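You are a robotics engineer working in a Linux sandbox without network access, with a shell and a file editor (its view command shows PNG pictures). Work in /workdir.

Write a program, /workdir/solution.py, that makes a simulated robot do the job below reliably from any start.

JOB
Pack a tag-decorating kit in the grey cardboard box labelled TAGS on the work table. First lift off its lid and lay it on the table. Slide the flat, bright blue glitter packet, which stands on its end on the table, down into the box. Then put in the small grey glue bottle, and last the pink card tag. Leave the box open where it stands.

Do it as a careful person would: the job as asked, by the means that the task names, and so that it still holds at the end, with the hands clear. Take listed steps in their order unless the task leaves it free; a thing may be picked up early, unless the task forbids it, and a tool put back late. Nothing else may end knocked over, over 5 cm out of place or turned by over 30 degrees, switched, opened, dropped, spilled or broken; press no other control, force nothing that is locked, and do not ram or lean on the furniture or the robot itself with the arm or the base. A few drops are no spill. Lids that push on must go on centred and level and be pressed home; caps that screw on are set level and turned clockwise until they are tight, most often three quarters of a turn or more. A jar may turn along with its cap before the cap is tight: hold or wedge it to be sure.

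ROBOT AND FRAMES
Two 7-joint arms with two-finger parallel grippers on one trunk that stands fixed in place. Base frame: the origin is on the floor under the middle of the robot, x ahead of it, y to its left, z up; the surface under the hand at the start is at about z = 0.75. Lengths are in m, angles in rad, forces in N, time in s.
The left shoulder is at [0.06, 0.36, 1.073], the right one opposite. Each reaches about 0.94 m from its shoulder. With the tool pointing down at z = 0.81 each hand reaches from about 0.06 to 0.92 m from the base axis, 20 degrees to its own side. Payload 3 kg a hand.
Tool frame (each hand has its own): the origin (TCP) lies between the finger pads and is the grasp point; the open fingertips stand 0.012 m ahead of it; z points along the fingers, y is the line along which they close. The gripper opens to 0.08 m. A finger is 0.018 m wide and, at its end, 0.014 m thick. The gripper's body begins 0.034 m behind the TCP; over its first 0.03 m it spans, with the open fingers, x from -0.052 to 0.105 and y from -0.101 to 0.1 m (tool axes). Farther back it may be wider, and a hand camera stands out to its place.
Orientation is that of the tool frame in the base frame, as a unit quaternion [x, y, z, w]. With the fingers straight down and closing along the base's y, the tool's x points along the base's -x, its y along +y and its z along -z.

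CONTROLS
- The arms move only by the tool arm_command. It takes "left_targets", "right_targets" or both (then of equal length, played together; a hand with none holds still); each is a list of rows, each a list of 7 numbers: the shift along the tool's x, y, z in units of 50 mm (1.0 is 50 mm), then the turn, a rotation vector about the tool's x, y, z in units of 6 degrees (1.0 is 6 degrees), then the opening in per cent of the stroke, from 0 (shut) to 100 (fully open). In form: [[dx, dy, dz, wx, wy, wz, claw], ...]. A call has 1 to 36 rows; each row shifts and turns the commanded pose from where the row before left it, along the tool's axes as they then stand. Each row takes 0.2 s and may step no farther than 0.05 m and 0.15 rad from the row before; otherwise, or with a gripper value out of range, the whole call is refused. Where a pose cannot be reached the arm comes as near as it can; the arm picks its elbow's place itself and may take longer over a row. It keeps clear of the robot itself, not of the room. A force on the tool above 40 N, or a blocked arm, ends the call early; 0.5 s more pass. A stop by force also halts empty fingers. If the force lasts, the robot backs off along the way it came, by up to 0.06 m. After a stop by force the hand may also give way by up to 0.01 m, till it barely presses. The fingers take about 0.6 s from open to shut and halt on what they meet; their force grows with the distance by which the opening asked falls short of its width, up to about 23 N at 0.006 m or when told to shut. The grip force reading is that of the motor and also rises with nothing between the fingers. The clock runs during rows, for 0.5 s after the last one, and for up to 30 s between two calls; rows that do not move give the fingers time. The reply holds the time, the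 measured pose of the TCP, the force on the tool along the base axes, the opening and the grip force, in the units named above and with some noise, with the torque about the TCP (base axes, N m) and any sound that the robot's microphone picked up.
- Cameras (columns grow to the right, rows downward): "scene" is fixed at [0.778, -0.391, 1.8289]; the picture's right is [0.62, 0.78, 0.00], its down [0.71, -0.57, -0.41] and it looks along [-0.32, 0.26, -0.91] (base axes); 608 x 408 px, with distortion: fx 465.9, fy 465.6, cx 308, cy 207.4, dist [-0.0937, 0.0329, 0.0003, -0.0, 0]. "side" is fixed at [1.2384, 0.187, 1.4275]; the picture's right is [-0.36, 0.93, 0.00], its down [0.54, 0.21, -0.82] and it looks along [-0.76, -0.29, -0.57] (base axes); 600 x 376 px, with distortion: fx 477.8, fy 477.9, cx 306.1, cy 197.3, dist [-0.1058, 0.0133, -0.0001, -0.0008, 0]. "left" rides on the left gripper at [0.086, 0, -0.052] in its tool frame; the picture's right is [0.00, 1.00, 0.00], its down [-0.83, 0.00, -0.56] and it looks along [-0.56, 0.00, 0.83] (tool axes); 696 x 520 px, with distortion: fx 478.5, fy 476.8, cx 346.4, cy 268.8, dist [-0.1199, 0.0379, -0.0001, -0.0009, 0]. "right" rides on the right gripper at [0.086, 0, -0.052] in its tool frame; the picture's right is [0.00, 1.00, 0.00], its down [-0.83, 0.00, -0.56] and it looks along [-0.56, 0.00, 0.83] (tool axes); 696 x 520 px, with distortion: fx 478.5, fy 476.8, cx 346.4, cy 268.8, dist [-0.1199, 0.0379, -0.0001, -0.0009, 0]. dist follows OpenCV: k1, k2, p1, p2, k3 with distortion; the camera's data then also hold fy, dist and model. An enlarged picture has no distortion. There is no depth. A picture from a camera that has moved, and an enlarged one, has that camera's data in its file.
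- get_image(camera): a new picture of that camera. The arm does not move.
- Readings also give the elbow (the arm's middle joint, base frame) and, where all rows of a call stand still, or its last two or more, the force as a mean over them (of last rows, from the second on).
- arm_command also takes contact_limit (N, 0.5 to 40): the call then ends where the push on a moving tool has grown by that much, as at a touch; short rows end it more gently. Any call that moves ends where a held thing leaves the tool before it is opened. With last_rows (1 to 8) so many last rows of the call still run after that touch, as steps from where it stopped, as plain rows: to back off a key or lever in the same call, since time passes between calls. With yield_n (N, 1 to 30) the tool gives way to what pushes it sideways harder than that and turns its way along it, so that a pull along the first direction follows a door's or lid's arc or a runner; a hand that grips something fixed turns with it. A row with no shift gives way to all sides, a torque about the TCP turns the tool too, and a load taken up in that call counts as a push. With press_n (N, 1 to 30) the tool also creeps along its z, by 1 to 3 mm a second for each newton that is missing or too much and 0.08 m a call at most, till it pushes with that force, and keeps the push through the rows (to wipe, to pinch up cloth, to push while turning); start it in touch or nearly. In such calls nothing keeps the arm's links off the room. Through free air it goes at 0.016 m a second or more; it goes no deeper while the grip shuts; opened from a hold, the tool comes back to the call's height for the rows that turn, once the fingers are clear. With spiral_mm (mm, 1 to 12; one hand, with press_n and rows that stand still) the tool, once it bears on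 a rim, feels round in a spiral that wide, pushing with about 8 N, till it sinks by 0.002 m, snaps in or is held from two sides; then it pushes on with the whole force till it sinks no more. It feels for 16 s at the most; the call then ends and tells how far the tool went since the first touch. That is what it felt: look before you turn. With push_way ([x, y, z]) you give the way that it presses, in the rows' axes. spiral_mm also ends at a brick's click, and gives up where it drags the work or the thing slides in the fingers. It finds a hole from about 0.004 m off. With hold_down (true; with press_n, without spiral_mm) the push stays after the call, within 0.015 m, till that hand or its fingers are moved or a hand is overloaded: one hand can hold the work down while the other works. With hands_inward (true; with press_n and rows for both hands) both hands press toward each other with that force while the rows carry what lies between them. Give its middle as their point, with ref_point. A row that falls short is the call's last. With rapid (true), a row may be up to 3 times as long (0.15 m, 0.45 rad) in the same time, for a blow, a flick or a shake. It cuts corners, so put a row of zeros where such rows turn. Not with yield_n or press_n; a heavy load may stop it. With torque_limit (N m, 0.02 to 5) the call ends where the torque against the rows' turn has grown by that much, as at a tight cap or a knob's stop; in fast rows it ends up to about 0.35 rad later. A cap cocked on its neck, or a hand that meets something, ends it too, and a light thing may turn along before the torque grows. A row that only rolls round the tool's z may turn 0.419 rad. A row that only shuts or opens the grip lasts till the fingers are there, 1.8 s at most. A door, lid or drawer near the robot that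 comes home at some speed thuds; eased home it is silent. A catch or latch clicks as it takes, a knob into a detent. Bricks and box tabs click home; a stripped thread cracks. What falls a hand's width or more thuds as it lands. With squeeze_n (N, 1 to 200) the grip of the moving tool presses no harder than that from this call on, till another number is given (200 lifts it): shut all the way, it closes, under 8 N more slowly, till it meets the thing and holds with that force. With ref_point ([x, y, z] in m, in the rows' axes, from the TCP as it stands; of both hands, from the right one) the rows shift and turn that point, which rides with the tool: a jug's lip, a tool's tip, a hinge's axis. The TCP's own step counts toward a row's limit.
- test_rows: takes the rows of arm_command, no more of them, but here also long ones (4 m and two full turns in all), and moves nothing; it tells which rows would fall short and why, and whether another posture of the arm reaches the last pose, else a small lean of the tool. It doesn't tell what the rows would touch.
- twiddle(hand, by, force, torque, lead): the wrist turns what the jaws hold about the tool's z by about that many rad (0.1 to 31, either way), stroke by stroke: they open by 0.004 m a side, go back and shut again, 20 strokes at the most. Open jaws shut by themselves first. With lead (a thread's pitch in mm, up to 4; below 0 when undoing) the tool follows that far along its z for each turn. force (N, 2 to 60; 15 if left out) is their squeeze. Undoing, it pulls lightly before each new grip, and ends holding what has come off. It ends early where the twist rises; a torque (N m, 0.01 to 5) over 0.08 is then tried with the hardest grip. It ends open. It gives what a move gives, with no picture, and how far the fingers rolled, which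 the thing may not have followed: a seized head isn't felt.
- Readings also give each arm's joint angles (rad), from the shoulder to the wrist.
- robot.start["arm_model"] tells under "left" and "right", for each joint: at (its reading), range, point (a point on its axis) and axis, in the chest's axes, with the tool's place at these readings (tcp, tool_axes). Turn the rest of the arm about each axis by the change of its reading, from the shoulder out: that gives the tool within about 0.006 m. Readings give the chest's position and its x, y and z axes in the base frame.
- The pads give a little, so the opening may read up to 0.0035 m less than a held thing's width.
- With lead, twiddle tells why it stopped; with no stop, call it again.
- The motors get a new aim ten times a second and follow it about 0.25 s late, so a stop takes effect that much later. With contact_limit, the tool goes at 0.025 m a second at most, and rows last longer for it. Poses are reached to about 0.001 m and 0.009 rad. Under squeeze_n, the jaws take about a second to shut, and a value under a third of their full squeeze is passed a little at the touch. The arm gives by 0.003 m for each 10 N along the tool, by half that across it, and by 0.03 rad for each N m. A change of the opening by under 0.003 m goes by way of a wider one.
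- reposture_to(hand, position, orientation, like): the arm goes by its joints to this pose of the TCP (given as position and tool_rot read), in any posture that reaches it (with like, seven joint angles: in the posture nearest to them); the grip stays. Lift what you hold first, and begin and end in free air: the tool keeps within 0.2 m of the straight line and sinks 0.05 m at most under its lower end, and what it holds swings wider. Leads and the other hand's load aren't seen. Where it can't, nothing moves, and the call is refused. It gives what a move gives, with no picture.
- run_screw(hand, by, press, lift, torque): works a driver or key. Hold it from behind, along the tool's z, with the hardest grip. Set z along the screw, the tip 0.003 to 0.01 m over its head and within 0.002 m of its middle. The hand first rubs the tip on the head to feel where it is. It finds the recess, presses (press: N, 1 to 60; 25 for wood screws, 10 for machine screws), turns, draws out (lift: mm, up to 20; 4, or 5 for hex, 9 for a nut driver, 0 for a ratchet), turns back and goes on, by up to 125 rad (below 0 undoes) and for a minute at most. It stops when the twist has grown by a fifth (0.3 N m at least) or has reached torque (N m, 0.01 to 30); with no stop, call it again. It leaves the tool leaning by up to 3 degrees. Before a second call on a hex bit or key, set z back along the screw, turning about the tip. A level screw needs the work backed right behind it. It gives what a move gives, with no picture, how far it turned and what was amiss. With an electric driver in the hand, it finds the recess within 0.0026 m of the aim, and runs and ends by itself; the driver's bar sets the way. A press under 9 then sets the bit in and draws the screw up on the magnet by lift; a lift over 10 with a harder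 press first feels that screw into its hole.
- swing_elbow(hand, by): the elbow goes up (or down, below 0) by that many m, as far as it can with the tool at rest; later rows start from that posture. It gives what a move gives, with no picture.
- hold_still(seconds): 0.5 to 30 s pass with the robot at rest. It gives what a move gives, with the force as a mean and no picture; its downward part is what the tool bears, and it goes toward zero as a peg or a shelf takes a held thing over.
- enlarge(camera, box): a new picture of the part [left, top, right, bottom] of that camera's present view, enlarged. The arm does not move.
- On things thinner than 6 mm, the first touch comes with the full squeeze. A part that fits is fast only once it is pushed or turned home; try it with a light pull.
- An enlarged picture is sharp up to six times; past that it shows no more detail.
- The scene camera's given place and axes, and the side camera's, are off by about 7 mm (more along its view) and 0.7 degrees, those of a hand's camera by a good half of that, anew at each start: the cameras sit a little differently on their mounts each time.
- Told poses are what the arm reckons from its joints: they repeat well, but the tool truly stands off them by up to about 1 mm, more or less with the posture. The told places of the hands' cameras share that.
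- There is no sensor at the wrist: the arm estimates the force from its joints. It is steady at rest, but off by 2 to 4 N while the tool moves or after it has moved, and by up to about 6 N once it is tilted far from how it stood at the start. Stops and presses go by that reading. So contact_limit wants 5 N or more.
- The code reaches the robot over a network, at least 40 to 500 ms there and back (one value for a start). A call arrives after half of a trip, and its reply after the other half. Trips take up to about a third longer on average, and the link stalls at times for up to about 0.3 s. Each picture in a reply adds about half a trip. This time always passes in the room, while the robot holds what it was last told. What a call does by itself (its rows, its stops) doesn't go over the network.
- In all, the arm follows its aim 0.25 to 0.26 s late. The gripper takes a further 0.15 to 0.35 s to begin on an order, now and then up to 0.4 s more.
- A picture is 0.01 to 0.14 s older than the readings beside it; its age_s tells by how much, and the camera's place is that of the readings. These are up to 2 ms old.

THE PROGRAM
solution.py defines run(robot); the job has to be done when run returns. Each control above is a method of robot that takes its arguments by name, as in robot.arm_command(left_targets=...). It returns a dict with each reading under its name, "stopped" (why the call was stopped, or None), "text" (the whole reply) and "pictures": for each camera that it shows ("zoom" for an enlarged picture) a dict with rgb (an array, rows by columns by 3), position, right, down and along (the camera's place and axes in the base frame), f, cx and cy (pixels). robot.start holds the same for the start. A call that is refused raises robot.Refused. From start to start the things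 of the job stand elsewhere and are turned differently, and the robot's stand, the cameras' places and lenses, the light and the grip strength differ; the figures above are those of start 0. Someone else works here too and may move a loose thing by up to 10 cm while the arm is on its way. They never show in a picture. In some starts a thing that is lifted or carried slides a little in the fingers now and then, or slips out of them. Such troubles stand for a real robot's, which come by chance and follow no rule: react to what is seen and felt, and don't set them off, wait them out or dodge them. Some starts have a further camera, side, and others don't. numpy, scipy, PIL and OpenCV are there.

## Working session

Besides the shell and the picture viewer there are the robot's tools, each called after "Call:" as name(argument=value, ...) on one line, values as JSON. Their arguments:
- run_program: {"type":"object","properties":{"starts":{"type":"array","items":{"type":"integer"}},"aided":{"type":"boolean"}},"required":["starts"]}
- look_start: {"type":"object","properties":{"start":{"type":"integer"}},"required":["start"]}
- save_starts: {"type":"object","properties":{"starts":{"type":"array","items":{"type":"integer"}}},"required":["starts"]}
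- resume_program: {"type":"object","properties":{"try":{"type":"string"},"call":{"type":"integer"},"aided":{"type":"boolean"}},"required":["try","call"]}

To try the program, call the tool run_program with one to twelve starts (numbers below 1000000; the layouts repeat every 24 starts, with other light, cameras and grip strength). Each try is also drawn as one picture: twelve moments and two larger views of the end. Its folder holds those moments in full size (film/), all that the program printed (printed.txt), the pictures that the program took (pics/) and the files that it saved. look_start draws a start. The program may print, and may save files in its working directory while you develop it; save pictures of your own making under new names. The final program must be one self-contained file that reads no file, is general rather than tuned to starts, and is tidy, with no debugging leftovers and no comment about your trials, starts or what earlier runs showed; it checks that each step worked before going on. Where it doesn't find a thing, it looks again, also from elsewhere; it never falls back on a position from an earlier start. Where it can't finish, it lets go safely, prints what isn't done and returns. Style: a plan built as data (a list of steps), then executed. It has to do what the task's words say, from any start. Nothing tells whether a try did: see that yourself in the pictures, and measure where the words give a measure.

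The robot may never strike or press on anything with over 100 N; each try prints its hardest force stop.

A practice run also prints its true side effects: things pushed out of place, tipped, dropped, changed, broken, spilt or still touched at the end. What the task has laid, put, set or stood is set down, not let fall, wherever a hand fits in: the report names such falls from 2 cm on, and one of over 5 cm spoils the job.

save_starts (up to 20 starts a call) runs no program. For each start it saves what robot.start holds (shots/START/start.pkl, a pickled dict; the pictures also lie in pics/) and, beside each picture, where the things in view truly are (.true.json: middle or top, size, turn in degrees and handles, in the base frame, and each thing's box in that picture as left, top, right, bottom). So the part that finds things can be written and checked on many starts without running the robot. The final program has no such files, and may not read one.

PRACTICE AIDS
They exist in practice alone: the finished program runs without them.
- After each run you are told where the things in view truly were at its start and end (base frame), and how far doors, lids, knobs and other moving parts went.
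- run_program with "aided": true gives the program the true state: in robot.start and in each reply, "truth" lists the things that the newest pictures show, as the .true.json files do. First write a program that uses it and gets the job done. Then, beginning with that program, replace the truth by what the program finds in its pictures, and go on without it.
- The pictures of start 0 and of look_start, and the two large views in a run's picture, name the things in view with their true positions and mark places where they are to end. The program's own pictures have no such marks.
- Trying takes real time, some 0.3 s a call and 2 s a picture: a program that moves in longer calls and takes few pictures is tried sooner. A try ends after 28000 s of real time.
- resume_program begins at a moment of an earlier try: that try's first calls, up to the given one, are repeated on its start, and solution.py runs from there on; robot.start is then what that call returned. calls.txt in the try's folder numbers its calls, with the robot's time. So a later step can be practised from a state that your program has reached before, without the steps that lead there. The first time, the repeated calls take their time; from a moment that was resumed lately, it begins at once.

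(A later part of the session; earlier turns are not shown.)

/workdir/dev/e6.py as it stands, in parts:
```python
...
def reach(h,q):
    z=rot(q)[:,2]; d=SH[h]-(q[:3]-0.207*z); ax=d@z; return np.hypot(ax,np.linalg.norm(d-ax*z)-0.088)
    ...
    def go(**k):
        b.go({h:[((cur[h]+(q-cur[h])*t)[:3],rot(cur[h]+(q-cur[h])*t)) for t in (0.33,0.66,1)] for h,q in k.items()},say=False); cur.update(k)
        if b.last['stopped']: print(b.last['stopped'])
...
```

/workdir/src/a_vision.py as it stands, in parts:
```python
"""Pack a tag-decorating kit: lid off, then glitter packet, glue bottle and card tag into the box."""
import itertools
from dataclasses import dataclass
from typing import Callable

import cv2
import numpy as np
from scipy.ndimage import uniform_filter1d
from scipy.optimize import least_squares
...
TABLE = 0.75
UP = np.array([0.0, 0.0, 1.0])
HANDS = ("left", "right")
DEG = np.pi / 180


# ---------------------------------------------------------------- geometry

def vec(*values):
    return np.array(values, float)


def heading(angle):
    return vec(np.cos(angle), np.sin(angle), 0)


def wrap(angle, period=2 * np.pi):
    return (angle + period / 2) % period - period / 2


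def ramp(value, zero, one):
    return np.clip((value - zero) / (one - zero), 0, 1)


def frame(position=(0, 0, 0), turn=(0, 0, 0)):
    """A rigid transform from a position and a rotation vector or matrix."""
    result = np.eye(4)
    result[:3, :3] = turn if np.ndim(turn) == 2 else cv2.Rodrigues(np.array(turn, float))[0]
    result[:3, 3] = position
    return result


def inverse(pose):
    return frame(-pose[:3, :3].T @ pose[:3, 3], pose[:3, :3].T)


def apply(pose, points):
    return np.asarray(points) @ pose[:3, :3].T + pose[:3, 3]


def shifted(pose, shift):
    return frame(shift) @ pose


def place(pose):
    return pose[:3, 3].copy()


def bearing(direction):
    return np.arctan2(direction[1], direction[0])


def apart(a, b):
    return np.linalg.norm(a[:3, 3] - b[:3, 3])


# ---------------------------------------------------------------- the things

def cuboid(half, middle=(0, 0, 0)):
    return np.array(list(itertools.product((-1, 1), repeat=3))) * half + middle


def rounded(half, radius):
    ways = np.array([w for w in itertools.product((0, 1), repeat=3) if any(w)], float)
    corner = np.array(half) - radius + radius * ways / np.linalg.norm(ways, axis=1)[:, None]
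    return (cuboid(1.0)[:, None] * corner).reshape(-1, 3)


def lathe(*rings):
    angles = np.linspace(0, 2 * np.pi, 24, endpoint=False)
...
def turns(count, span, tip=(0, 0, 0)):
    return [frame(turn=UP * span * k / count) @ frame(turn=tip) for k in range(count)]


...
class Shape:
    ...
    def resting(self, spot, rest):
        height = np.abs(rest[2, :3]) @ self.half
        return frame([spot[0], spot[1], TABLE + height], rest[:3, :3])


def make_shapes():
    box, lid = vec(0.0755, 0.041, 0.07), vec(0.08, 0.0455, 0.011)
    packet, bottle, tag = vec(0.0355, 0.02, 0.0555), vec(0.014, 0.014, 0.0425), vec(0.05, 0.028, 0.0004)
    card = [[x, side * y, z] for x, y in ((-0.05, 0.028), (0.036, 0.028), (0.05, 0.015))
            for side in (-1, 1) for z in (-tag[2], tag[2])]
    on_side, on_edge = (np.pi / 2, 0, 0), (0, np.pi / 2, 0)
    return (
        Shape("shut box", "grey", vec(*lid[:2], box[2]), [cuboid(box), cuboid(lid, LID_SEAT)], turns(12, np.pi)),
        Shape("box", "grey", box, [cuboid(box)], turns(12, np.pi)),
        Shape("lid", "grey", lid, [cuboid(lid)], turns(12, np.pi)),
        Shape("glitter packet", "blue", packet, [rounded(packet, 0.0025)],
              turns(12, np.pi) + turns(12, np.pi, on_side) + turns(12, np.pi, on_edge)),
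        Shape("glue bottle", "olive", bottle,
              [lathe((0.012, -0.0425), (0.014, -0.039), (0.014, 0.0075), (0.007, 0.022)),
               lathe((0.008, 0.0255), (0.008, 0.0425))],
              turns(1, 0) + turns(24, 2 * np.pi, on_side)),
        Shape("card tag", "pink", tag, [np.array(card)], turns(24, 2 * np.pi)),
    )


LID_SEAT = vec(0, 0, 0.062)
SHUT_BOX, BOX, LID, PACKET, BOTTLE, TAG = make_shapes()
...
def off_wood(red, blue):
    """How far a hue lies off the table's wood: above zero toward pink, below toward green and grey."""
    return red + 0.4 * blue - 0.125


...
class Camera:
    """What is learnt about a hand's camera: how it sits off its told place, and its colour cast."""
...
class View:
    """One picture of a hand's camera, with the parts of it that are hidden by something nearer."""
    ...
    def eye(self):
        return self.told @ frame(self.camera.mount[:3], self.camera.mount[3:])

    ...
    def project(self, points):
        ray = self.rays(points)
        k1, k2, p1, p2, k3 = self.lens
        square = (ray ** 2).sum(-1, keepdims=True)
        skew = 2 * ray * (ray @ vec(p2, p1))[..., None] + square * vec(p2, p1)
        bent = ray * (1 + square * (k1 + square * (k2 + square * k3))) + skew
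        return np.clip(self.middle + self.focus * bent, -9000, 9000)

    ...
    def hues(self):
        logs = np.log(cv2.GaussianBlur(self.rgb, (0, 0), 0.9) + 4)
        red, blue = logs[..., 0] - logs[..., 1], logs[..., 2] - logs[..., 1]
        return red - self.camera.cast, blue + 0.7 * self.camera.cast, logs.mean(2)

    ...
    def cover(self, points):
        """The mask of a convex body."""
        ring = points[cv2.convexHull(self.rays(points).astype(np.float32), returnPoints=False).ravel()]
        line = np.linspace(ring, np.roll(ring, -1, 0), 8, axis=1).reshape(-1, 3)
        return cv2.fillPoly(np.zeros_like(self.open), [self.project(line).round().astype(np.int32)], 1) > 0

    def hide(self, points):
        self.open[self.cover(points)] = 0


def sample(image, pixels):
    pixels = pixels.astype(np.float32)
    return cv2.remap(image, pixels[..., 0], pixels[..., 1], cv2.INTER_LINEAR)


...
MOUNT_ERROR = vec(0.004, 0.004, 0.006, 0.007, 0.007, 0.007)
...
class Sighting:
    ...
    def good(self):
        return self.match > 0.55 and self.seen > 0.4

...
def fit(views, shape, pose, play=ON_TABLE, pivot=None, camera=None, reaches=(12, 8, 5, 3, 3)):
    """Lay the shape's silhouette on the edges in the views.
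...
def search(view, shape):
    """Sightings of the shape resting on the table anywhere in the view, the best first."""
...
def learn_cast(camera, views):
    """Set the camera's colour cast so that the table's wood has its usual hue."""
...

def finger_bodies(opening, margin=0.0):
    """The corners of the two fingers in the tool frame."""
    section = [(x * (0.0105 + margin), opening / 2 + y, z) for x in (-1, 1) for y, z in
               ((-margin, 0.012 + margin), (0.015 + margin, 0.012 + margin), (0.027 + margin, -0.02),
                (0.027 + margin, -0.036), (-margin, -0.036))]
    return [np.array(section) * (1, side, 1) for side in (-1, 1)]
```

View /workdir/pics/a.png

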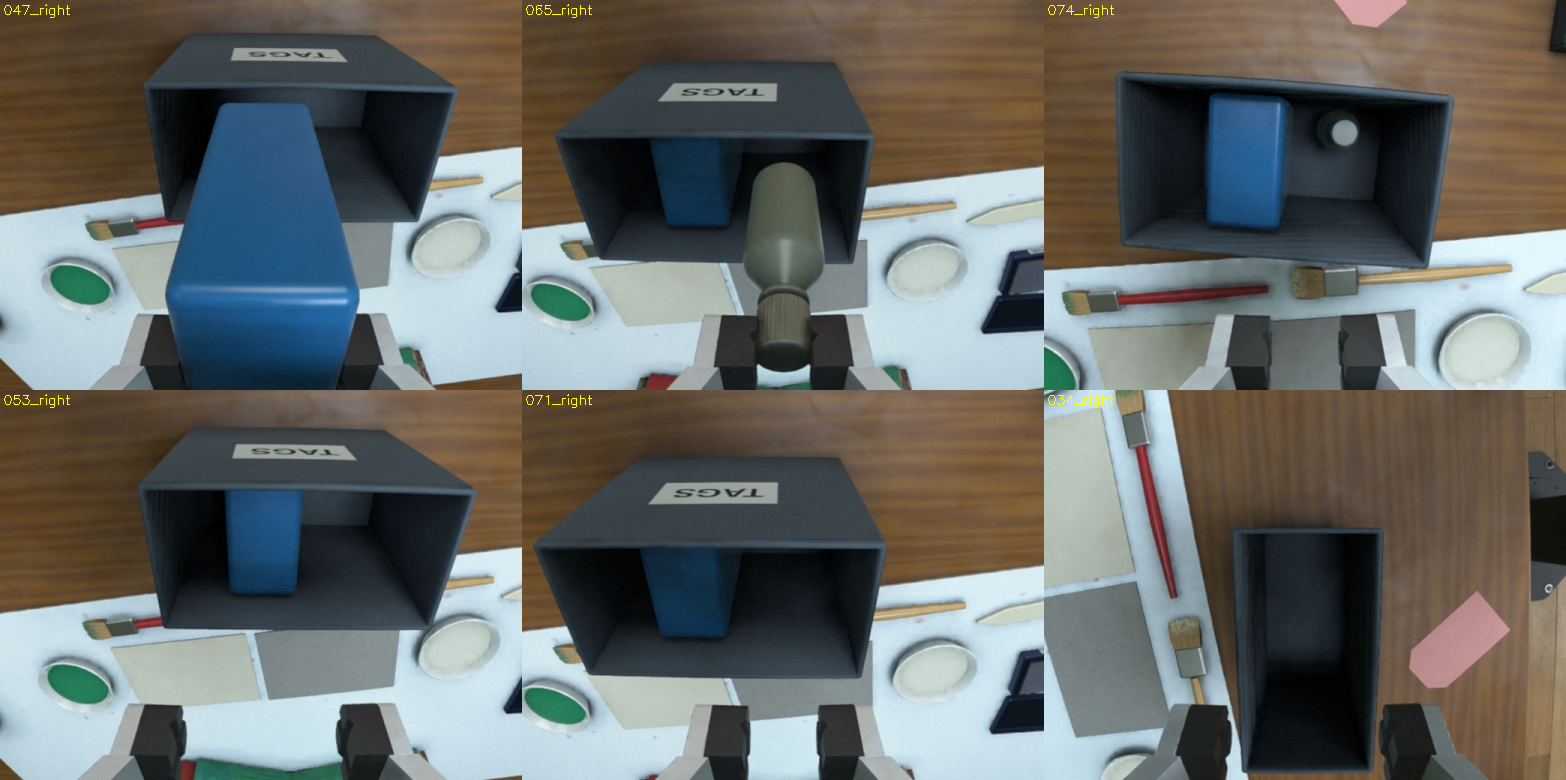

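```bash
cd /workdir && python3 - <<'E'
s=open('src/a_vision.py').read()
s=s.replace('''import itertools
from dataclasses import dataclass
from typing import Callable
''','''import copy
import itertools
from dataclasses import dataclass
from typing import Callable
''').replace("from scipy.ndimage import uniform_filter1d","from scipy.ndimage import distance_transform_edt, map_coordinates, uniform_filter1d")
s=s.replace('''DEG = np.pi / 180
''','''DEG = np.pi / 180


class Trouble(Exception):
    """Something did not go as planned; the step may be tried again."""
''')
s=s.replace('''def apart(a, b):
    return np.linalg.norm(a[:3, 3] - b[:3, 3])
''','''def apart(a, b):
    return np.linalg.norm(a[:3, 3] - b[:3, 3])


def angle_between(a, b):
    return np.arccos(np.clip((np.sum(a[:3, :3] * b[:3, :3]) - 1) / 2, -1, 1))


def about(point, turn):
    """The transform that turns by a rotation vector about a point."""
    return frame(point, turn) @ frame(-np.asarray(point))


def tightness(gap, least, ample):
    """A cost: none for an ample gap, one for the least gap that will do, endless below that."""
    return np.inf if gap < least else ramp(gap, ample, least)
''')
s=s.replace('''        return frame([spot[0], spot[1], TABLE + height], rest[:3, :3])
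''','''        return frame([spot[0], spot[1], TABLE + height], rest[:3, :3])

    def corners(self, pose):
        return apply(pose, np.vstack(self.parts))

    def distance(self, pose, points):
        """How far each point is from the thing's bounding box."""
        return np.linalg.norm(np.maximum(abs(apply(inverse(pose), points)) - self.half, 0), axis=-1)
''')
s=s.replace('''vec(0.05, 0.028, 0.0004)
    card = [[x, side * y, z] for x, y in ((-0.05, 0.028), (0.036, 0.028), (0.05, 0.015))
            for side in (-1, 1) for z in (-tag[2], tag[2])]''','''vec(0.028, 0.0004, 0.05)
    card = [[side * x, y, z] for x, z in ((0.028, -0.05), (0.028, 0.036), (0.015, 0.05))
            for side in (-1, 1) for y in (-tag[1], tag[1])]''')
s=s.replace("[np.array(card)], turns(24, 2 * np.pi))","[np.array(card)], turns(24, 2 * np.pi, on_side))")
s=s.replace('''def rounded(half, radius):''','''def shell(half, middle=(0, 0, 0), pitch=0.008):
    """Points all over the surface of a cuboid."""
    grid = np.array(list(itertools.product(*[np.linspace(-1, 1, int(2 * h / pitch) + 2) for h in half])))
    return grid[abs(grid).max(1) == 1] * half + middle


def rounded(half, radius):''')
s=s.replace('''    def hide(self, points):
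        self.open[self.cover(points)] = 0
''','''    def without(self, bodies):
        """The same view with these convex bodies masked out."""
        view = copy.copy(self)
        view.open = self.open.copy()
        for body in bodies:
            view.open[self.cover(body)] = 0
        return view
''')
s=s.replace("return self.match > 0.55 and self.seen > 0.4","return self.match > 0.62 and self.seen > 0.35")
s=s[:s.index("def finger_bodies")].rstrip()+"\n"
open('src/a_vision.py','w').write(s)
E
cat > src/b_arms.py <<'E'


# ---------------------------------------------------------------- the hands

SIDE = {"left": 1, "right": -1}
OTHER = {"left": "right", "right": "left"}
SHOULDER = {hand: vec(0.06, 0.36 * side, 1.073) for hand, side in SIDE.items()}
WRIST, FINGERTIP = vec(0, 0, -0.207), 0.012
CAMERA_AT, CAMERA_WAY = vec(0.086, 0, -0.052), vec(-0.56, 0, 0.83)
STROKE = 0.08
TRAVEL = TABLE + 0.28  # a held thing passes over the box at this height of the tool
GUARDED = TABLE + 0.17  # below this height a hand comes down ready to stop at a touch

PALM = np.vstack([shell((0.032, 0.101, 0.033), (0, 0, -0.067)), shell((0.01, 0.02, 0.02), (-0.042, 0, -0.054))])
HAND_BODY = np.vstack([PALM, shell((0.02, 0.02, 0.02), CAMERA_AT),
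                       shell((0.05, 0.05, 0.07), (0, 0, -0.17), pitch=0.02)])


def fingers(opening, margin=0.0):
    """Points on each of the two fingers, in the tool frame."""
    finger = np.array([(x, opening / 2 + y, z)
                       for z in np.linspace(FINGERTIP + margin, -0.036, 7)
                       for x in np.linspace(-1, 1, 3) * (0.0105 + margin)
                       for y in np.linspace(-margin, np.interp(z, (-0.02, FINGERTIP), (0.027, 0.015)) + margin, 3)])
    return [finger * (1, side, 1) for side in (-1, 1)]


def hand_points(opening):
    return np.vstack([HAND_BODY, *fingers(opening)])


def tool(position, yaw, pitch=0.0, roll=0.0):
    """A tool pose; with all angles zero the fingers point down and the camera is on the robot's side."""
    return frame(position, Rotation.from_euler("ZYX", [yaw, np.pi + pitch, roll]).as_matrix())


def easy_yaw(hand, pose):
    """The yaw at which the last joint of the wrist is in the middle of its range."""
    return bearing(apply(pose, WRIST) - SHOULDER[hand]) - SIDE[hand] * 45 * DEG


def stance(hand, pose):
    """The pose as position, yaw, pitch and roll, with the yaw that the wrist would take."""
    easy = easy_yaw(hand, pose)
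    return vec(*place(pose), easy + wrap(bearing(-pose[:3, 0]) - easy),
               np.arcsin(np.clip(pose[2, 0], -1, 1)), np.arctan2(-pose[2, 1], -pose[2, 2]))


def spare_reach(hand, pose):
    arm = SHOULDER[hand] - apply(pose, WRIST)
    along = arm @ pose[:3, 2]
    return 0.719 - np.hypot(along, np.linalg.norm(arm - along * pose[:3, 2]) - 0.088)


def strain(hand, pose):
    """A cost that grows as the arm nears the end of its reach or of its wrist's range."""
    twist = abs(stance(hand, pose)[3] - easy_yaw(hand, pose))
    return tightness(spare_reach(hand, pose), 0.014, 0.07) + tightness(164 * DEG - twist, 18 * DEG, 90 * DEG)


def overhead(hand, pose):
    """The pose raised to the height of travel, and drawn in if that is out of reach."""
    pose = shifted(pose, UP * max(TRAVEL - pose[2, 3], 0))
    inward = heading(bearing(SHOULDER[hand] - place(pose)))
    for _ in range(30):
        if spare_reach(hand, pose) < 0.01:
            pose = shifted(pose, 0.005 * inward)
    return pose


def parked(hand):
    return tool((0.36, 0.56 * SIDE[hand], TABLE + 0.4), 0)


class Arms:
    """Drives both arms by poses in the base frame."""

    def __init__(self, robot):
        self.robot = robot
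        self.reading = robot.start
        self.aim = {hand: self.pose(hand) for hand in HANDS}
        self.claw = {hand: STROKE for hand in HANDS}
        self.load = {hand: None for hand in HANDS}

    def pose(self, hand):
        return frame(self.reading[hand + "_position"], Rotation.from_quat(self.reading[hand + "_tool_rot"]).as_matrix())

    def opening(self, hand):
        return self.reading[hand + "_opening"]

    def force(self, hand):
        return np.array(self.reading[hand + "_ft_force"])

    def rows(self, paths, step, turn):
        """Rows that lead each hand through its list of poses, all hands in time with each other."""
        stances = {hand: np.array([stance(hand, pose) for pose in [self.aim[hand], *path]])
                   for hand, path in paths.items()}
        needs = [np.maximum(np.linalg.norm(legs[:, :3], axis=1) / step, abs(legs[:, 3:]).sum(1) / turn)
                 for legs in (np.diff(line, axis=0) for line in stances.values())]
        counts = np.maximum(np.ceil(np.max(needs, axis=0)), 1).astype(int)
        rows = {}
        for hand, line in stances.items():
            poses = [self.aim[hand]] + [tool(s[:3], *s[3:]) for a, b, count in zip(line, line[1:], counts)
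                                        for s in np.linspace(a, b, count + 1)[1:]]
            moves = [inverse(a) @ b for a, b in zip(poses, poses[1:])]
            rows[hand] = [vec(*place(move) / 0.05, *Rotation.from_matrix(move[:3, :3]).as_rotvec() / (6 * DEG),
                              np.clip(100 * self.claw[hand] / STROKE, 0, 100)).tolist() for move in moves]
        return rows

    def can_follow(self, paths):
        rows = self.rows(paths, 0.2, 0.6)
        text = self.robot.test_rows(**{hand + "_targets": rows[hand][:36] for hand in rows})["text"]
        return "fall short" not in text

    def send(self, paths, step=0.04, turn=0.14, **options):
        """Run the paths; gives the reason if the robot stopped early."""
        rows = self.rows({hand: [*path, path[-1]] for hand, path in paths.items()}, step, turn)
        for first in range(0, len(next(iter(rows.values()))), 36):
            targets = {hand + "_targets": rows[hand][first:first + 36] for hand in rows}
            self.reading = self.robot.arm_command(**targets, **options)
            if self.reading["stopped"]:
                break
        for hand, path in paths.items():
            strayed = apart(self.pose(hand), path[-1]) > 0.012
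            lost_aim = self.reading["stopped"] or strayed or "press_n" in options
            self.aim[hand] = self.pose(hand) if lost_aim else path[-1]
        return self.reading["stopped"]

    def move(self, paths, **options):
        """Run the paths through free air."""
        stopped = self.send(paths, **options)
        if stopped:
            raise Trouble(stopped)
        for hand, path in paths.items():
            if apart(self.pose(hand), path[-1]) > 0.012:
                raise Trouble(f"the {hand} hand fell short of its goal")

    def shift(self, hand, by, **options):
        self.move({hand: [shifted(self.aim[hand], by)]}, **options)

    def feel(self, hand, by, limit=6):
        """Go straight on slowly until something is touched; gives how much of the way was left."""
        goal = shifted(self.aim[hand], by)
        end = place(self.pose(hand)) + by
        self.send({hand: [goal]}, step=0.02, contact_limit=limit)
        return (end - place(self.pose(hand))) @ by / np.linalg.norm(by)

    def trim(self, hand, goal, within=0.0007):
        """Bring the measured pose onto a goal that is close by."""
        for _ in range(3):
            if apart(self.pose(hand), goal) > within or angle_between(self.pose(hand), goal) > 10 * within:
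                self.move({hand: [goal @ inverse(self.pose(hand)) @ self.aim[hand]]}, step=0.01, turn=0.06)

    def grip(self, hand, opening, **options):
        self.claw[hand] = opening
        self.send({hand: [self.aim[hand]]}, **options)

    def route(self, hand, goal):
        start = self.aim[hand]
        if apart(start, goal) < 0.015 and angle_between(start, goal) < 10 * DEG:
            return [goal]
        return [overhead(hand, start), overhead(hand, goal), goal]

    def park(self, *hands):
        for hand in hands:
            if apart(self.aim[hand], parked(hand)) > 0.02:
                self.move({hand: self.route(hand, parked(hand))})

    def travel(self, hand, goal, alone=True):
        """Go up, across and down to the goal, with the other hand out of the way."""
        if alone:
            self.park(OTHER[hand])
        path = self.route(hand, goal)
        pace = dict(step=0.03, turn=0.1) if self.load[hand] else {}
        depth = GUARDED - goal[2, 3]
        if depth > 0 and len(path) > 1:
            self.move({hand: path[:-1] + [shifted(goal, UP * depth)]}, **pace)
            self.move({hand: [goal]}, contact_limit=12)
        else:
            self.move({hand: path}, **pace)
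E
cat > src/c_scene.py <<'E'


# ---------------------------------------------------------------- the table and what stands on it

class Table:
    """The table's near edge, and how much bare wood there is around each place."""
    CELL = 0.0025
    GRID = np.stack(np.broadcast_arrays(np.arange(0.2, 1.0, CELL)[:, None], np.arange(-0.9, 0.7, CELL), TABLE), -1)

    def __init__(self, views, bodies):
        framed, shown, wooden, hue = np.zeros((4, *self.GRID.shape[:2]))
        for view in views:
            pixels = view.project(self.GRID)
            clear = sample(view.without(bodies).open, pixels) > 0.99
            wood = clear & (sample(view.colour("wood"), pixels) > 0.4)
            framed += sample(view.open, pixels) > 0.99
            shown += clear
            wooden += wood
            hue += wood * sample(off_wood(*view.hues()[:2]).astype(np.float32), pixels)
        self.edge, self.inward = self.find_edge(hue, wooden)
        bare = (framed > 0) & (wooden >= 0.5 * shown)
        clutter = cv2.morphologyEx(np.uint8(~bare & (self.inside(self.GRID) > 0.01)), cv2.MORPH_OPEN, np.ones((4, 4)))
        self.rooms = distance_transform_edt(clutter == 0) * self.CELL

    def lookup(self, image, points):
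        cells = (np.asarray(points)[..., :2] - self.GRID[0, 0, :2]) / self.CELL
        return map_coordinates(image, np.moveaxis(cells, -1, 0), order=1, mode="nearest")

    def find_edge(self, hue, weight):
        """The line across which the mean hue steps from the floor's wood to the table's."""
        depths, across = np.arange(0.22, 0.62, 0.001), np.arange(-0.5, 0.5, 0.005)
        lines = []
        for slant in np.arange(-8, 8.1, 0.25) * DEG:
            points = depths[:, None, None] * heading(slant) + across[:, None] * heading(slant + np.pi / 2)
            counts = self.lookup(weight, points).sum(1)
            profile = uniform_filter1d(self.lookup(hue, points).sum(1) / (counts + 20), 9)
            rise = (profile[10:] - profile[:-10]) * (np.minimum(counts[10:], counts[:-10]) > 60)
            lines.append((rise.max(), depths[rise.argmax() + 5], slant))
        rise, edge, slant = max(lines)
        if rise < 0.02:
            raise Trouble("the table's edge is not seen")
        return edge, slant

    def spot(self, inside, across):
        return (self.edge + inside) * heading(self.inward) + across * heading(self.inward + np.pi / 2) + TABLE * UP

    def inside(self, points):
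        return np.asarray(points) @ heading(self.inward) - self.edge

    def room(self, points):
        return self.lookup(self.rooms, points)


SWEEPS = (  # pairs of tool poses, left and right, from which the whole table is seen
    [(tool((0.47, left, 1.22), 0, 12 * DEG), tool((0.47, right, 1.22), 0, 12 * DEG))
     for left, right in ((0.1, -0.52), (0.42, -0.2))],
    [(tool((0.58, left, 1.15), -80 * DEG, 20 * DEG), tool((0.58, right, 1.15), 80 * DEG, 20 * DEG))
     for left, right in ((0.0, -0.55), (0.25, -0.3), (0.5, -0.05))],
)
CALIBRATION = ((-85, 0.3, 10), (0, 0.36, 20), (85, 0.3, 10))  # turn, distance and pitch of each look


class Scene:
    """Finds the things with the hands' cameras and remembers where they are."""

    def __init__(self, robot, arms):
        self.robot, self.arms = robot, arms
        self.cameras = {hand: Camera() for hand in HANDS}
        self.poses = {}
        self.views = []
        self.table = None

    def snap(self, hand):
        view = View(self.robot.get_image(camera=hand)["pictures"][hand], self.cameras[hand])
        margin = 0.002 if self.cameras[hand].mount.any() else 0.005
        view = view.without(apply(self.arms.pose(hand), finger) for finger in fingers(self.arms.opening(hand), margin))
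        self.views = self.views[-19:] + [view]
        return view

    def obstacles(self, *besides):
        return [(shape, pose) for shape, pose in self.poses.items() if shape not in besides]

    def gap(self, points, *besides):
        """The least distance from the points to the known things other than those named."""
        return min([shape.distance(pose, points).min() for shape, pose in self.obstacles(*besides)], default=1.0)

    def unblocked(self, view, shape, pose):
        """The view with the things masked that stand in front of this one."""
        def distance(other):
            return np.linalg.norm((place(other) - place(view.eye))[:2])
        flat = pose[2, 3] < TABLE + 0.02
        return view.without(other.corners(at) for other, at in self.obstacles(shape)
                            if at[2, 3] > TABLE + 0.02 and (flat or distance(at) < distance(pose)))

    def follow(self, views, shape, guess=None, near=0.15):
        """Update a thing's pose from views of the place where it was; tells whether it was seen."""
        guess = self.poses[shape] if guess is None else guess
        views = [self.unblocked(view, shape, guess) for view in views]
        best = fit(views, shape, guess)
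        if best.match < 0.8 or not best.good:
            found = [fit(views, shape, sighting.pose) for view in views for sighting in search(view, shape)[:3]]
            best = max([best] + [s for s in found if apart(s.pose, guess) < near and s.merit > best.merit + 0.05],
                       key=lambda sighting: sighting.merit)
        if best.good:
            reverse = shape.colour == "grey" and best.pose[:3, 0] @ guess[:3, 0] < 0
            self.poses[shape] = best.pose @ frame(turn=UP * np.pi * reverse)
        return best.good

    def look(self, hand, spot, turn=0.0, distance=0.28, pitch=20 * DEG):
        """Take a picture of a spot, from as near to the wished direction as the arm allows."""
        for back, share in itertools.product((0, 0.1, 0.2), np.linspace(1, 0, 11)):
            pose = tool((0, 0, 0), bearing(spot - SHOULDER[hand]) + turn * share,
                        pitch * share - (1 - share) * (10 * DEG + back))
            pose = shifted(pose, spot - apply(pose, CAMERA_AT + (distance + back) * CAMERA_WAY))
            if strain(hand, pose) < 1.2 and pose[2, 3] > GUARDED:
                self.arms.travel(hand, pose)
                return self.snap(hand)
        raise Trouble("a place is too far away to look at")

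    @staticmethod
    def nearer_hand(spot):
        return "left" if spot[1] > 0.05 else "right"

    def inspect(self, shape, guess):
        """Look at a thing from close by, if need be from a second side."""
        spot = place(guess)
        hand = self.nearer_hand(spot)
        return any(self.follow([self.look(hand, spot, turn * SIDE[hand])], shape, guess) for turn in (0, -80 * DEG))

    def sweep(self, stations):
        views = []
        for goals in stations:
            self.arms.move({hand: [overhead(hand, self.arms.aim[hand]), goal] for hand, goal in zip(HANDS, goals)})
            views += [self.snap(hand) for hand in HANDS]
        return views

    @staticmethod
    def guesses(views, shape):
        """Different places where the thing may be, the likeliest first."""
        sightings = sorted((s for view in views for s in search(view, shape) if s.match > 0.5 and s.seen > 0.3),
                           key=lambda s: -s.merit - 0.1 * abs(s.pose[2, 2]))
        poses = []
        for sighting in sightings:
            reachable = min(np.linalg.norm(place(sighting.pose) - at) for at in SHOULDER.values()) < 0.88
            if reachable and all(apart(sighting.pose, pose) > 0.05 for pose in poses):
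                poses.append(sighting.pose)
        return poses[:3]

    def locate(self, shape, views=()):
        """Find a thing: where it was, where these views suggest, or else anywhere on the table."""
        if shape in self.poses and self.inspect(shape, self.poses[shape]):
            return
        self.poses.pop(shape, None)
        for stations in ([], *SWEEPS):
            if any(self.inspect(shape, guess) for guess in self.guesses(self.sweep(stations) or views, shape)):
                return
        raise Trouble(f"the {shape.name} is not found")

    def calibrate(self, hand, shape):
        """Learn how the camera sits on the hand by looking at one thing from three sides."""
        camera, views = self.cameras[hand], []
        for turn, distance, pitch in CALIBRATION:
            view = self.look(hand, place(self.poses[shape]), turn * DEG, distance, pitch * DEG)
            self.follow([view], shape)
            views.append(self.unblocked(view, shape, self.poses[shape]))
        sighting = fit(views, shape, self.poses[shape], camera=camera, reaches=(20, 12, 8, 5, 3, 3))
        if sighting.match < 0.75 or np.any(abs(camera.mount) > 4 * MOUNT_ERROR):
            camera.mount = np.zeros(6)
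            raise Trouble(f"the looks at the {shape.name} do not agree")
        self.poses[shape] = sighting.pose
E
cat > src/d_steps.py <<'E'


class Job:
    """Everything that the steps share."""

    def __init__(self, robot):
        self.arms = Arms(robot)
        self.scene = Scene(robot, self.arms)
        self.packed = {}  # pose of each packed thing in the box's frame


def cheapest(options, complaint, accept=lambda choice: True, tries=12):
    """The accepted choice of least cost among (cost, choice) pairs."""
    for cost, choice in sorted(options, key=lambda option: option[0])[:tries]:
        if np.isfinite(cost) and accept(choice):
            return choice
    raise Trouble(complaint)


# ---------------------------------------------------------------- looking over the table

def survey(job):
    scene = job.scene
    views = scene.sweep(SWEEPS[0])
    for camera in scene.cameras.values():
        learn_cast(camera, [view for view in views if view.camera is camera])
    for shape in (SHUT_BOX, TAG):
        scene.locate(shape, views)
    for hand in HANDS:
        if not scene.cameras[hand].mount.any():
            scene.calibrate(hand, min((SHUT_BOX, TAG), key=lambda s: abs(scene.poses[s][1, 3] - SHOULDER[hand][1])))
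    for shape in (PACKET, BOTTLE):
        scene.locate(shape, views)
    scene.table = Table(scene.views, [apply(pose, cuboid(shape.half + 0.008)) for shape, pose in scene.obstacles()])


def surveyed(job):
    return job.scene.table is not None and len(job.scene.poses) == 4


# ---------------------------------------------------------------- the lid
# It is wider than a gripper opens, so it is clamped between the fingertips of both hands. A hold is
# [x, y, z of the lid's middle, bearing of the left hand, half span, left tilt, right tilt].

LID_OPENING = 0.044
LID_CONTACT = vec(-0.009, 0, FINGERTIP)
LID_PRELOAD = 0.003
LID_BEARINGS = (30 * DEG, 150 * DEG)
LID_TILTS = vec(18, 25, 32, 40, 48, 56) * DEG
LID_CARRY = TABLE + 0.22


def holding(hold, hand):
    outward = hold[3] + (np.pi if hand == "right" else 0)
    pose = tool((0, 0, 0), outward + np.pi, -hold[5 + HANDS.index(hand)])
    return shifted(pose, hold[:3] + hold[4] * heading(outward) - apply(pose, LID_CONTACT))


def changed(hold, wider=0.0, higher=0.0):
    return hold + vec(0, 0, higher, 0, wider, 0, 0)


def hold_paths(*holds):
    return {hand: [holding(hold, hand) for hold in holds] for hand in HANDS}


def lid_pose(hold):
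    return frame(hold[:3], UP * (hold[3] + (0 if hold[4] > LID.half[:2].mean() else np.pi / 2)))


def lid_hold_at(box, quarter, tilts):
    """The hold across the lid's length or, a quarter turn on, across its width."""
    axis = (bearing(box[:3, 0]) + quarter * np.pi / 2) % np.pi
    return vec(*apply(box, LID_SEAT), axis, LID.half[quarter], *tilts)


def lid_pickups(scene):
    """Ways to take hold of the lid, with their costs."""
    box, points = scene.poses[SHUT_BOX], hand_points(LID_OPENING)

    def cost(hand, quarter, tilt):
        hold = lid_hold_at(box, quarter, (tilt, tilt))
        poses = [holding(changed(hold, wider, higher), hand) for wider, higher in ((0, 0), (0.02, 0), (0, 0.08))]
        gap = min(scene.gap(apply(pose, points), SHUT_BOX) for pose in poses)
        return max(strain(hand, pose) for pose in poses) + tightness(gap, 0.006, 0.02) + tilt

    for quarter, tilts in itertools.product((0, 1), itertools.product(LID_TILTS, repeat=2)):
        hold = lid_hold_at(box, quarter, tilts)
        if LID_BEARINGS[0] <= hold[3] <= LID_BEARINGS[1]:
            yield sum(cost(hand, quarter, tilt) for hand, tilt in zip(HANDS, tilts)) + 0.5 * quarter, hold


def lid_place_cost(scene, hold, pickup):
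    """How poor a place for the lid is: it wants bare wood, room for both hands and a free way for the tag."""
    table, pose = scene.table, lid_pose(hold)
    rim = apply(pose, LID_RIM)
    cost = (tightness(table.inside(rim).min(), 0.012, 0.04) + tightness(table.room(rim).min(), 0.006, 0.02)
            + tightness(scene.gap(rim), 0.015, 0.06) + 0.5 * abs(hold[3] - pickup[3]))
    if not np.isfinite(cost) or scene.gap(hold[None, :3]) < LID.half[1]:
        return np.inf
    for hand in HANDS:
        grip = holding(changed(hold, 0.008), hand)
        points = apply(grip, LID_HAND)
        cost += strain(hand, grip) + tightness(scene.gap(points, TAG), 0.016, 0.04)
        cost += 3 * (table.room(points[points[:, 2] < TABLE + 0.04]).min() < 0.008)
    tag = place(scene.poses[TAG])
    ways = (np.linspace(tag, table.spot(STAGING, across), 20) for across in PINCH_PLACES["right"])
    return cost + 3 * min(ramp(min(LID.distance(pose, way).min(), scene.gap(way[-1:], TAG, BOTTLE, PACKET)), 0.08, 0.02)
                          for way in ways)


LID_RIM = shell((*LID.half[:2], 0), (0, 0, -0.008), pitch=0.012)
LID_HAND = hand_points(LID_OPENING)


def lid_places(scene, pickup):
    for inside, across, axis in itertools.product(np.arange(0.06, 0.4, 0.02), np.arange(-0.36, 0.37, 0.02),
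                                                  np.linspace(*LID_BEARINGS, 9)):
        middle = scene.table.spot(inside, across) + UP * LID.half[2]
        hold = vec(*middle, axis, pickup[4], LID_TILTS[0], LID_TILTS[0])
        yield lid_place_cost(scene, hold, pickup), hold


def carry(start, end):
    """Holds in short steps from one to the other, at the height of carrying."""
    start, end = (changed(hold, higher=LID_CARRY - hold[2]) for hold in (start, end))
    count = max(np.linalg.norm((end - start)[:3]) / 0.015, abs(end - start)[3:].max() / 0.04)
    return np.linspace(start, end, int(count) + 2)


def lid_place(job, pickup, lead_in):
    """The best place for the lid that both arms can carry it to."""
    def reachable(hold):
        way = carry(pickup, hold)
        return (all(np.isfinite(strain(hand, holding(step, hand))) for step in way for hand in HANDS)
                and job.arms.can_follow(hold_paths(*lead_in, *way[np.linspace(0, len(way) - 1, 5).astype(int)], hold)))
    return cheapest(lid_places(job.scene, pickup), "there is no room for the lid", reachable, tries=40)


def straddle_lid(job):
    """Bring the hands to either side of the lid; gives the hold and the place for the lid."""
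    arms, scene = job.arms, job.scene
    for _ in range(3):
        arms.park(*HANDS)
        arms.claw.update(dict.fromkeys(HANDS, LID_OPENING))
        hold = cheapest(lid_pickups(scene), "the lid is out of reach",
                        lambda hold: arms.can_follow(hold_paths(changed(hold, 0.06, 0.14), hold)), tries=30)
        above = changed(hold, 0.06, 0.14)
        goal = lid_place(job, hold, [above, hold])
        arms.move({hand: [overhead(hand, holding(above, hand))] for hand in HANDS})
        for higher, guard in ((0.05, {}), (0, dict(contact_limit=12))):
            arms.move(hold_paths(changed(hold, 0.02, higher)), **guard)
            if not scene.follow([scene.snap(hand) for hand in HANDS], SHUT_BOX):
                raise Trouble("the box is no longer where it was")
            before, hold = hold, lid_hold_at(scene.poses[SHUT_BOX], int(hold[4] < LID.half[0]), hold[5:])
            if np.linalg.norm((hold - before)[:3]) > 0.01 or abs(hold[3] - before[3]) > 5 * DEG:
                break
        else:
            return hold, goal
    raise Trouble("the box keeps moving")


def clamp_lid(arms, hold):
    """Close both hands on the lid until they are felt to press; gives the preload."""
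    def squeeze():
        return (arms.force("left") - arms.force("right")) @ heading(hold[3]) / 2
    arms.move(hold_paths(changed(hold, 0.008)), step=0.01)
    arms.move(hold_paths(changed(hold, 0.004)), step=0.002)
    loose = squeeze()
    for preload in LID_PRELOAD + vec(0, 0.001, 0.002):
        arms.move(hold_paths(changed(hold, -preload)), step=0.002)
        if squeeze() - loose > 6:
            return preload
    raise Trouble("the lid is not felt between the hands")


def lay_lid(job):
    arms, scene = job.arms, job.scene
    hold, goal = straddle_lid(job)
    preload = clamp_lid(arms, hold)

    def bring(*holds, step=0.02):
        arms.move(hold_paths(*(changed(hold, -preload) for hold in holds)), step=step)
    bring(changed(hold, higher=0.03), step=0.005)
    scene.poses[BOX] = scene.poses.pop(SHUT_BOX)
    for _ in range(3):
        way = carry(hold, goal)
        bring(*way)
        hold = way[-1]
        lid = apply(lid_pose(hold), cuboid(LID.half + 0.003))
        views = [scene.snap(hand).without([lid]) for hand in HANDS]
        for shape in (BOX, PACKET, BOTTLE, TAG):
            if apart(scene.poses[shape], lid_pose(goal)) < 0.35:
                scene.follow(views, shape)
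        if np.isfinite(lid_place_cost(scene, goal, hold)):
            break
        goal = lid_place(job, hold, [])
    bring(changed(goal, higher=0.02))
    bring(goal, step=0.004)
    scene.poses[LID] = lid_pose(goal)
    arms.move(hold_paths(changed(goal, 0.012, 0.002)), step=0.004)
    arms.move(hold_paths(changed(goal, 0.012, 0.05), changed(goal, 0.02, 0.2), changed(goal, 0.06, 0.28)), step=0.03)


def lid_lies(job):
    scene = job.scene
    if LID in scene.poses and scene.inspect(LID, scene.poses[LID]):
        return True
    scene.poses.pop(LID, None)
    if BOX in scene.poses:
        box = scene.poses.pop(BOX)
        view = scene.look(scene.nearer_hand(place(box)), place(box))
        shut = fit([view], SHUT_BOX, box).merit > fit([view], BOX, box).merit
        scene.poses[SHUT_BOX if shut else BOX] = box
    if SHUT_BOX in scene.poses:
        scene.locate(SHUT_BOX)
        return False
    scene.locate(LID)
    return True


# ---------------------------------------------------------------- putting things into the box
# The packet stands across the box toward one end; the bottle and the tag share the other end.

BOX_FLOOR, BOX_RIM, BOX_WALL = TABLE + 0.004, TABLE + 2 * BOX.half[2], 0.003
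SLOTS = {PACKET: (-0.021, 0, 90), BOTTLE: (0.033, 0.018, 90), TAG: (0.036, -0.005, 0)}  # along, across, degrees


@dataclass(eq=False)
class Load:
    """A thing in a hand: its pose in the tool frame and its width between the fingers."""
    shape: Shape
    pose: np.ndarray
    width: float


def slots(job, shape):
    """Where the thing may stand in the box's frame, given what is in there already."""
    along, across, turn = SLOTS[shape]
    ends = [-np.sign(job.packed[PACKET][0, 3])] if PACKET in job.packed else (-1, 1)
    sides = [np.sign(job.packed[BOTTLE][1, 3])] if BOTTLE in job.packed else (-1, 1)
    height = BOX_FLOOR + shape.half[2] - TABLE - BOX.half[2]
    return [frame((along * end, across * side, height), UP * (turn + half) * DEG) @ frame(turn=(0, flip, 0))
            for end, side, half, flip in itertools.product(ends, sides, (0, 180), (0, np.pi))]


def stowings(job, hand, load):
    """Tool poses that stand the held thing in the box, with their costs."""
    box = job.scene.poses[BOX]
    for slot in slots(job, load.shape):
        pose = box @ slot @ inverse(load.pose)
        if pose[2, 2] < -np.cos((25 if load.shape is TAG else 10) * DEG):
            cost = max(strain(hand, pose), strain(hand, shifted(pose, UP * 0.15)))
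            yield cost + 0.1 * abs(stance(hand, pose)[3] - stance(hand, job.arms.aim[hand])[3]), (slot, pose)


def stowing_cost(job, hand, load):
    return min((cost for cost, _ in stowings(job, hand, load)), default=np.inf)


IN_FINGERS = vec(0.006, 0.001, 0.004, 0.01, 0.15, 0.02)


def see_load(job, hand, view):
    """Measure how the thing sits in the fingers; tells whether it is there."""
    load, grip = job.arms.load[hand], job.arms.pose(hand)
    best = None
    for turn, slip in itertools.product(vec(0, -8, 8, -20, 20, -35, 35) * DEG, (0, 0.008)):
        guess = grip @ frame((0, 0, slip), (0, turn, 0)) @ load.pose
        sighting = fit([view], load.shape, guess, IN_FINGERS, grip, reaches=(24, 16, 8, 5, 3, 3))
        best = sighting if best is None or sighting.merit > best.merit else best
        if best.match > 0.85:
            break
    if best.good:
        load.pose = inverse(grip) @ best.pose
    return best.good


def line_up(job, hand):
    """Hold the thing just over its place in the box, going by a look at both; gives the slot and the final pose."""
    arms, scene = job.arms, job.scene
    load = arms.load[hand]
    for looks in range(6):
        slot, pose = cheapest(stowings(job, hand, load), f"the {load.shape.name} cannot be put in as it is held")
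        above = shifted(pose, UP * (BOX_RIM - BOX_FLOOR + 0.015))
        if looks and apart(arms.pose(hand), above) < 0.003 and angle_between(arms.pose(hand), above) < 2 * DEG:
            arms.trim(hand, above)
            return slot, pose
        arms.travel(hand, above)
        view = scene.snap(hand)
        if load.shape is not TAG and not see_load(job, hand, view):
            raise Trouble(f"the {load.shape.name} is not seen in the fingers")
        held = apply(arms.pose(hand) @ load.pose, cuboid(load.shape.half + 0.002))
        if not scene.follow([view.without([held])], BOX):
            scene.locate(BOX)
    raise Trouble(f"the {load.shape.name} does not line up with the box")


def stow(job, hand):
    """Lower the held thing into the box until it stands or the hand meets the rim, and let go."""
    arms = job.arms
    load = arms.load[hand]
    for _ in range(3):
        slot, pose = line_up(job, hand)
        over_rim = apply(pose, PALM[abs(PALM[:, 1]) < BOX.half[0] + 0.02])[:, 2].min() - BOX_RIM
        way = arms.pose(hand)[2, 3] - pose[2, 3] + min(over_rim, 0)
        left = arms.feel(hand, -UP * (way + 0.003))
        if left < 0.012:
            break
        arms.shift(hand, UP * (way + 0.003 - left), step=0.01)
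    else:
        raise Trouble(f"the {load.shape.name} catches on the way in")
    arms.shift(hand, UP * 0.001)
    let_go(job, hand, load.width + 0.005)
    job.packed[load.shape] = slot


def let_go(job, hand, opening):
    arms = job.arms
    arms.load[hand] = None
    arms.grip(hand, min(opening, STROKE))
    arms.shift(hand, -0.07 * arms.aim[hand][:3, 2], step=0.01)


def in_box(job, shape):
    """Look down into the box for the thing."""
    scene = job.scene
    if job.arms.load["left"] or job.arms.load["right"]:
        return False
    for turn, aside in ((0, 0), (80, 0.025), (-80, -0.025)):
        box = scene.poses[BOX]
        slot = job.packed.get(shape, np.eye(4))
        spot = apply(box, (slot[0, 3], aside, BOX.half[2]))
        view = scene.look(scene.nearer_hand(spot), spot, turn * DEG, 0.22, 34 * DEG)
        if not scene.follow([view], BOX):
            scene.locate(BOX)
            continue
        mouth = view.cover(apply(scene.poses[BOX], cuboid(vec(*BOX.half[:2] - 2 * BOX_WALL, 0), (0, 0, BOX.half[2]))))
        if shown_inside(view, shape, mouth):
            return True
    job.packed.pop(shape, None)
    return False


def shown_inside(view, shape, mouth):
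    colour = view.colour("pale" if shape is BOTTLE else shape.colour)
    patch = cv2.morphologyEx(np.uint8((colour > 0.5) & mouth), cv2.MORPH_OPEN, np.ones((3, 3)))
    return patch.sum() > {PACKET: 3000, BOTTLE: 250, TAG: 300}[shape]


# ---------------------------------------------------------------- the packet and the bottle

def grips(shape, pose):
    """Ways to grasp a standing or fallen thing, as (cost, tool pose, load)."""
    if shape is PACKET:
        frames = [pose @ frame(turn=(0, flip, 0)) @ spin for flip in (0, np.pi) for spin in turns(4, 2 * np.pi)]
        widths = [2 * shape.half[1], 2 * shape.half[0]] * 4
        holds = [(0, 0.0495, 0, 0), (0.3, 0.0545, 0, 0)]
        holds += [(0.6, 0.0545, offset, 0) for offset in (-0.015, 0.015)]
        holds += [(1, 0.035, 0, pitch) for pitch in (-70, -45, -20, 20, 45, 70)]
    else:
        frames = [pose @ spin for spin in turns(24, 2 * np.pi)]
        widths = [None] * 24
        holds = [(0, 0.0445, 0, 0)]
        holds += [(1, 0, 0.004 * np.sign(-pitch), pitch) for pitch in (-70, -45, 45, 70)]
        holds += [(1, 0.038, 0, pitch) for pitch in (-45, -25, 25, 45)]
    for (own, width), (cost, height, offset, pitch) in itertools.product(zip(frames, widths), holds):
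        grip = own @ tool((offset, 0, height), 0, pitch * DEG)
        if abs(grip[2, 1]) < 0.1 and grip[2, 2] < -0.5:
            width = width or (0.016 if height > 0.025 else 0.028)
            yield cost, grip, Load(shape, inverse(grip) @ (own if shape is BOTTLE or width < 0.05 else own), width)


def jaw_gap(load, tight=False):
    return min(load.width + (0.014 if tight else 0.03), STROKE)
E
```

```text
(no output)
```

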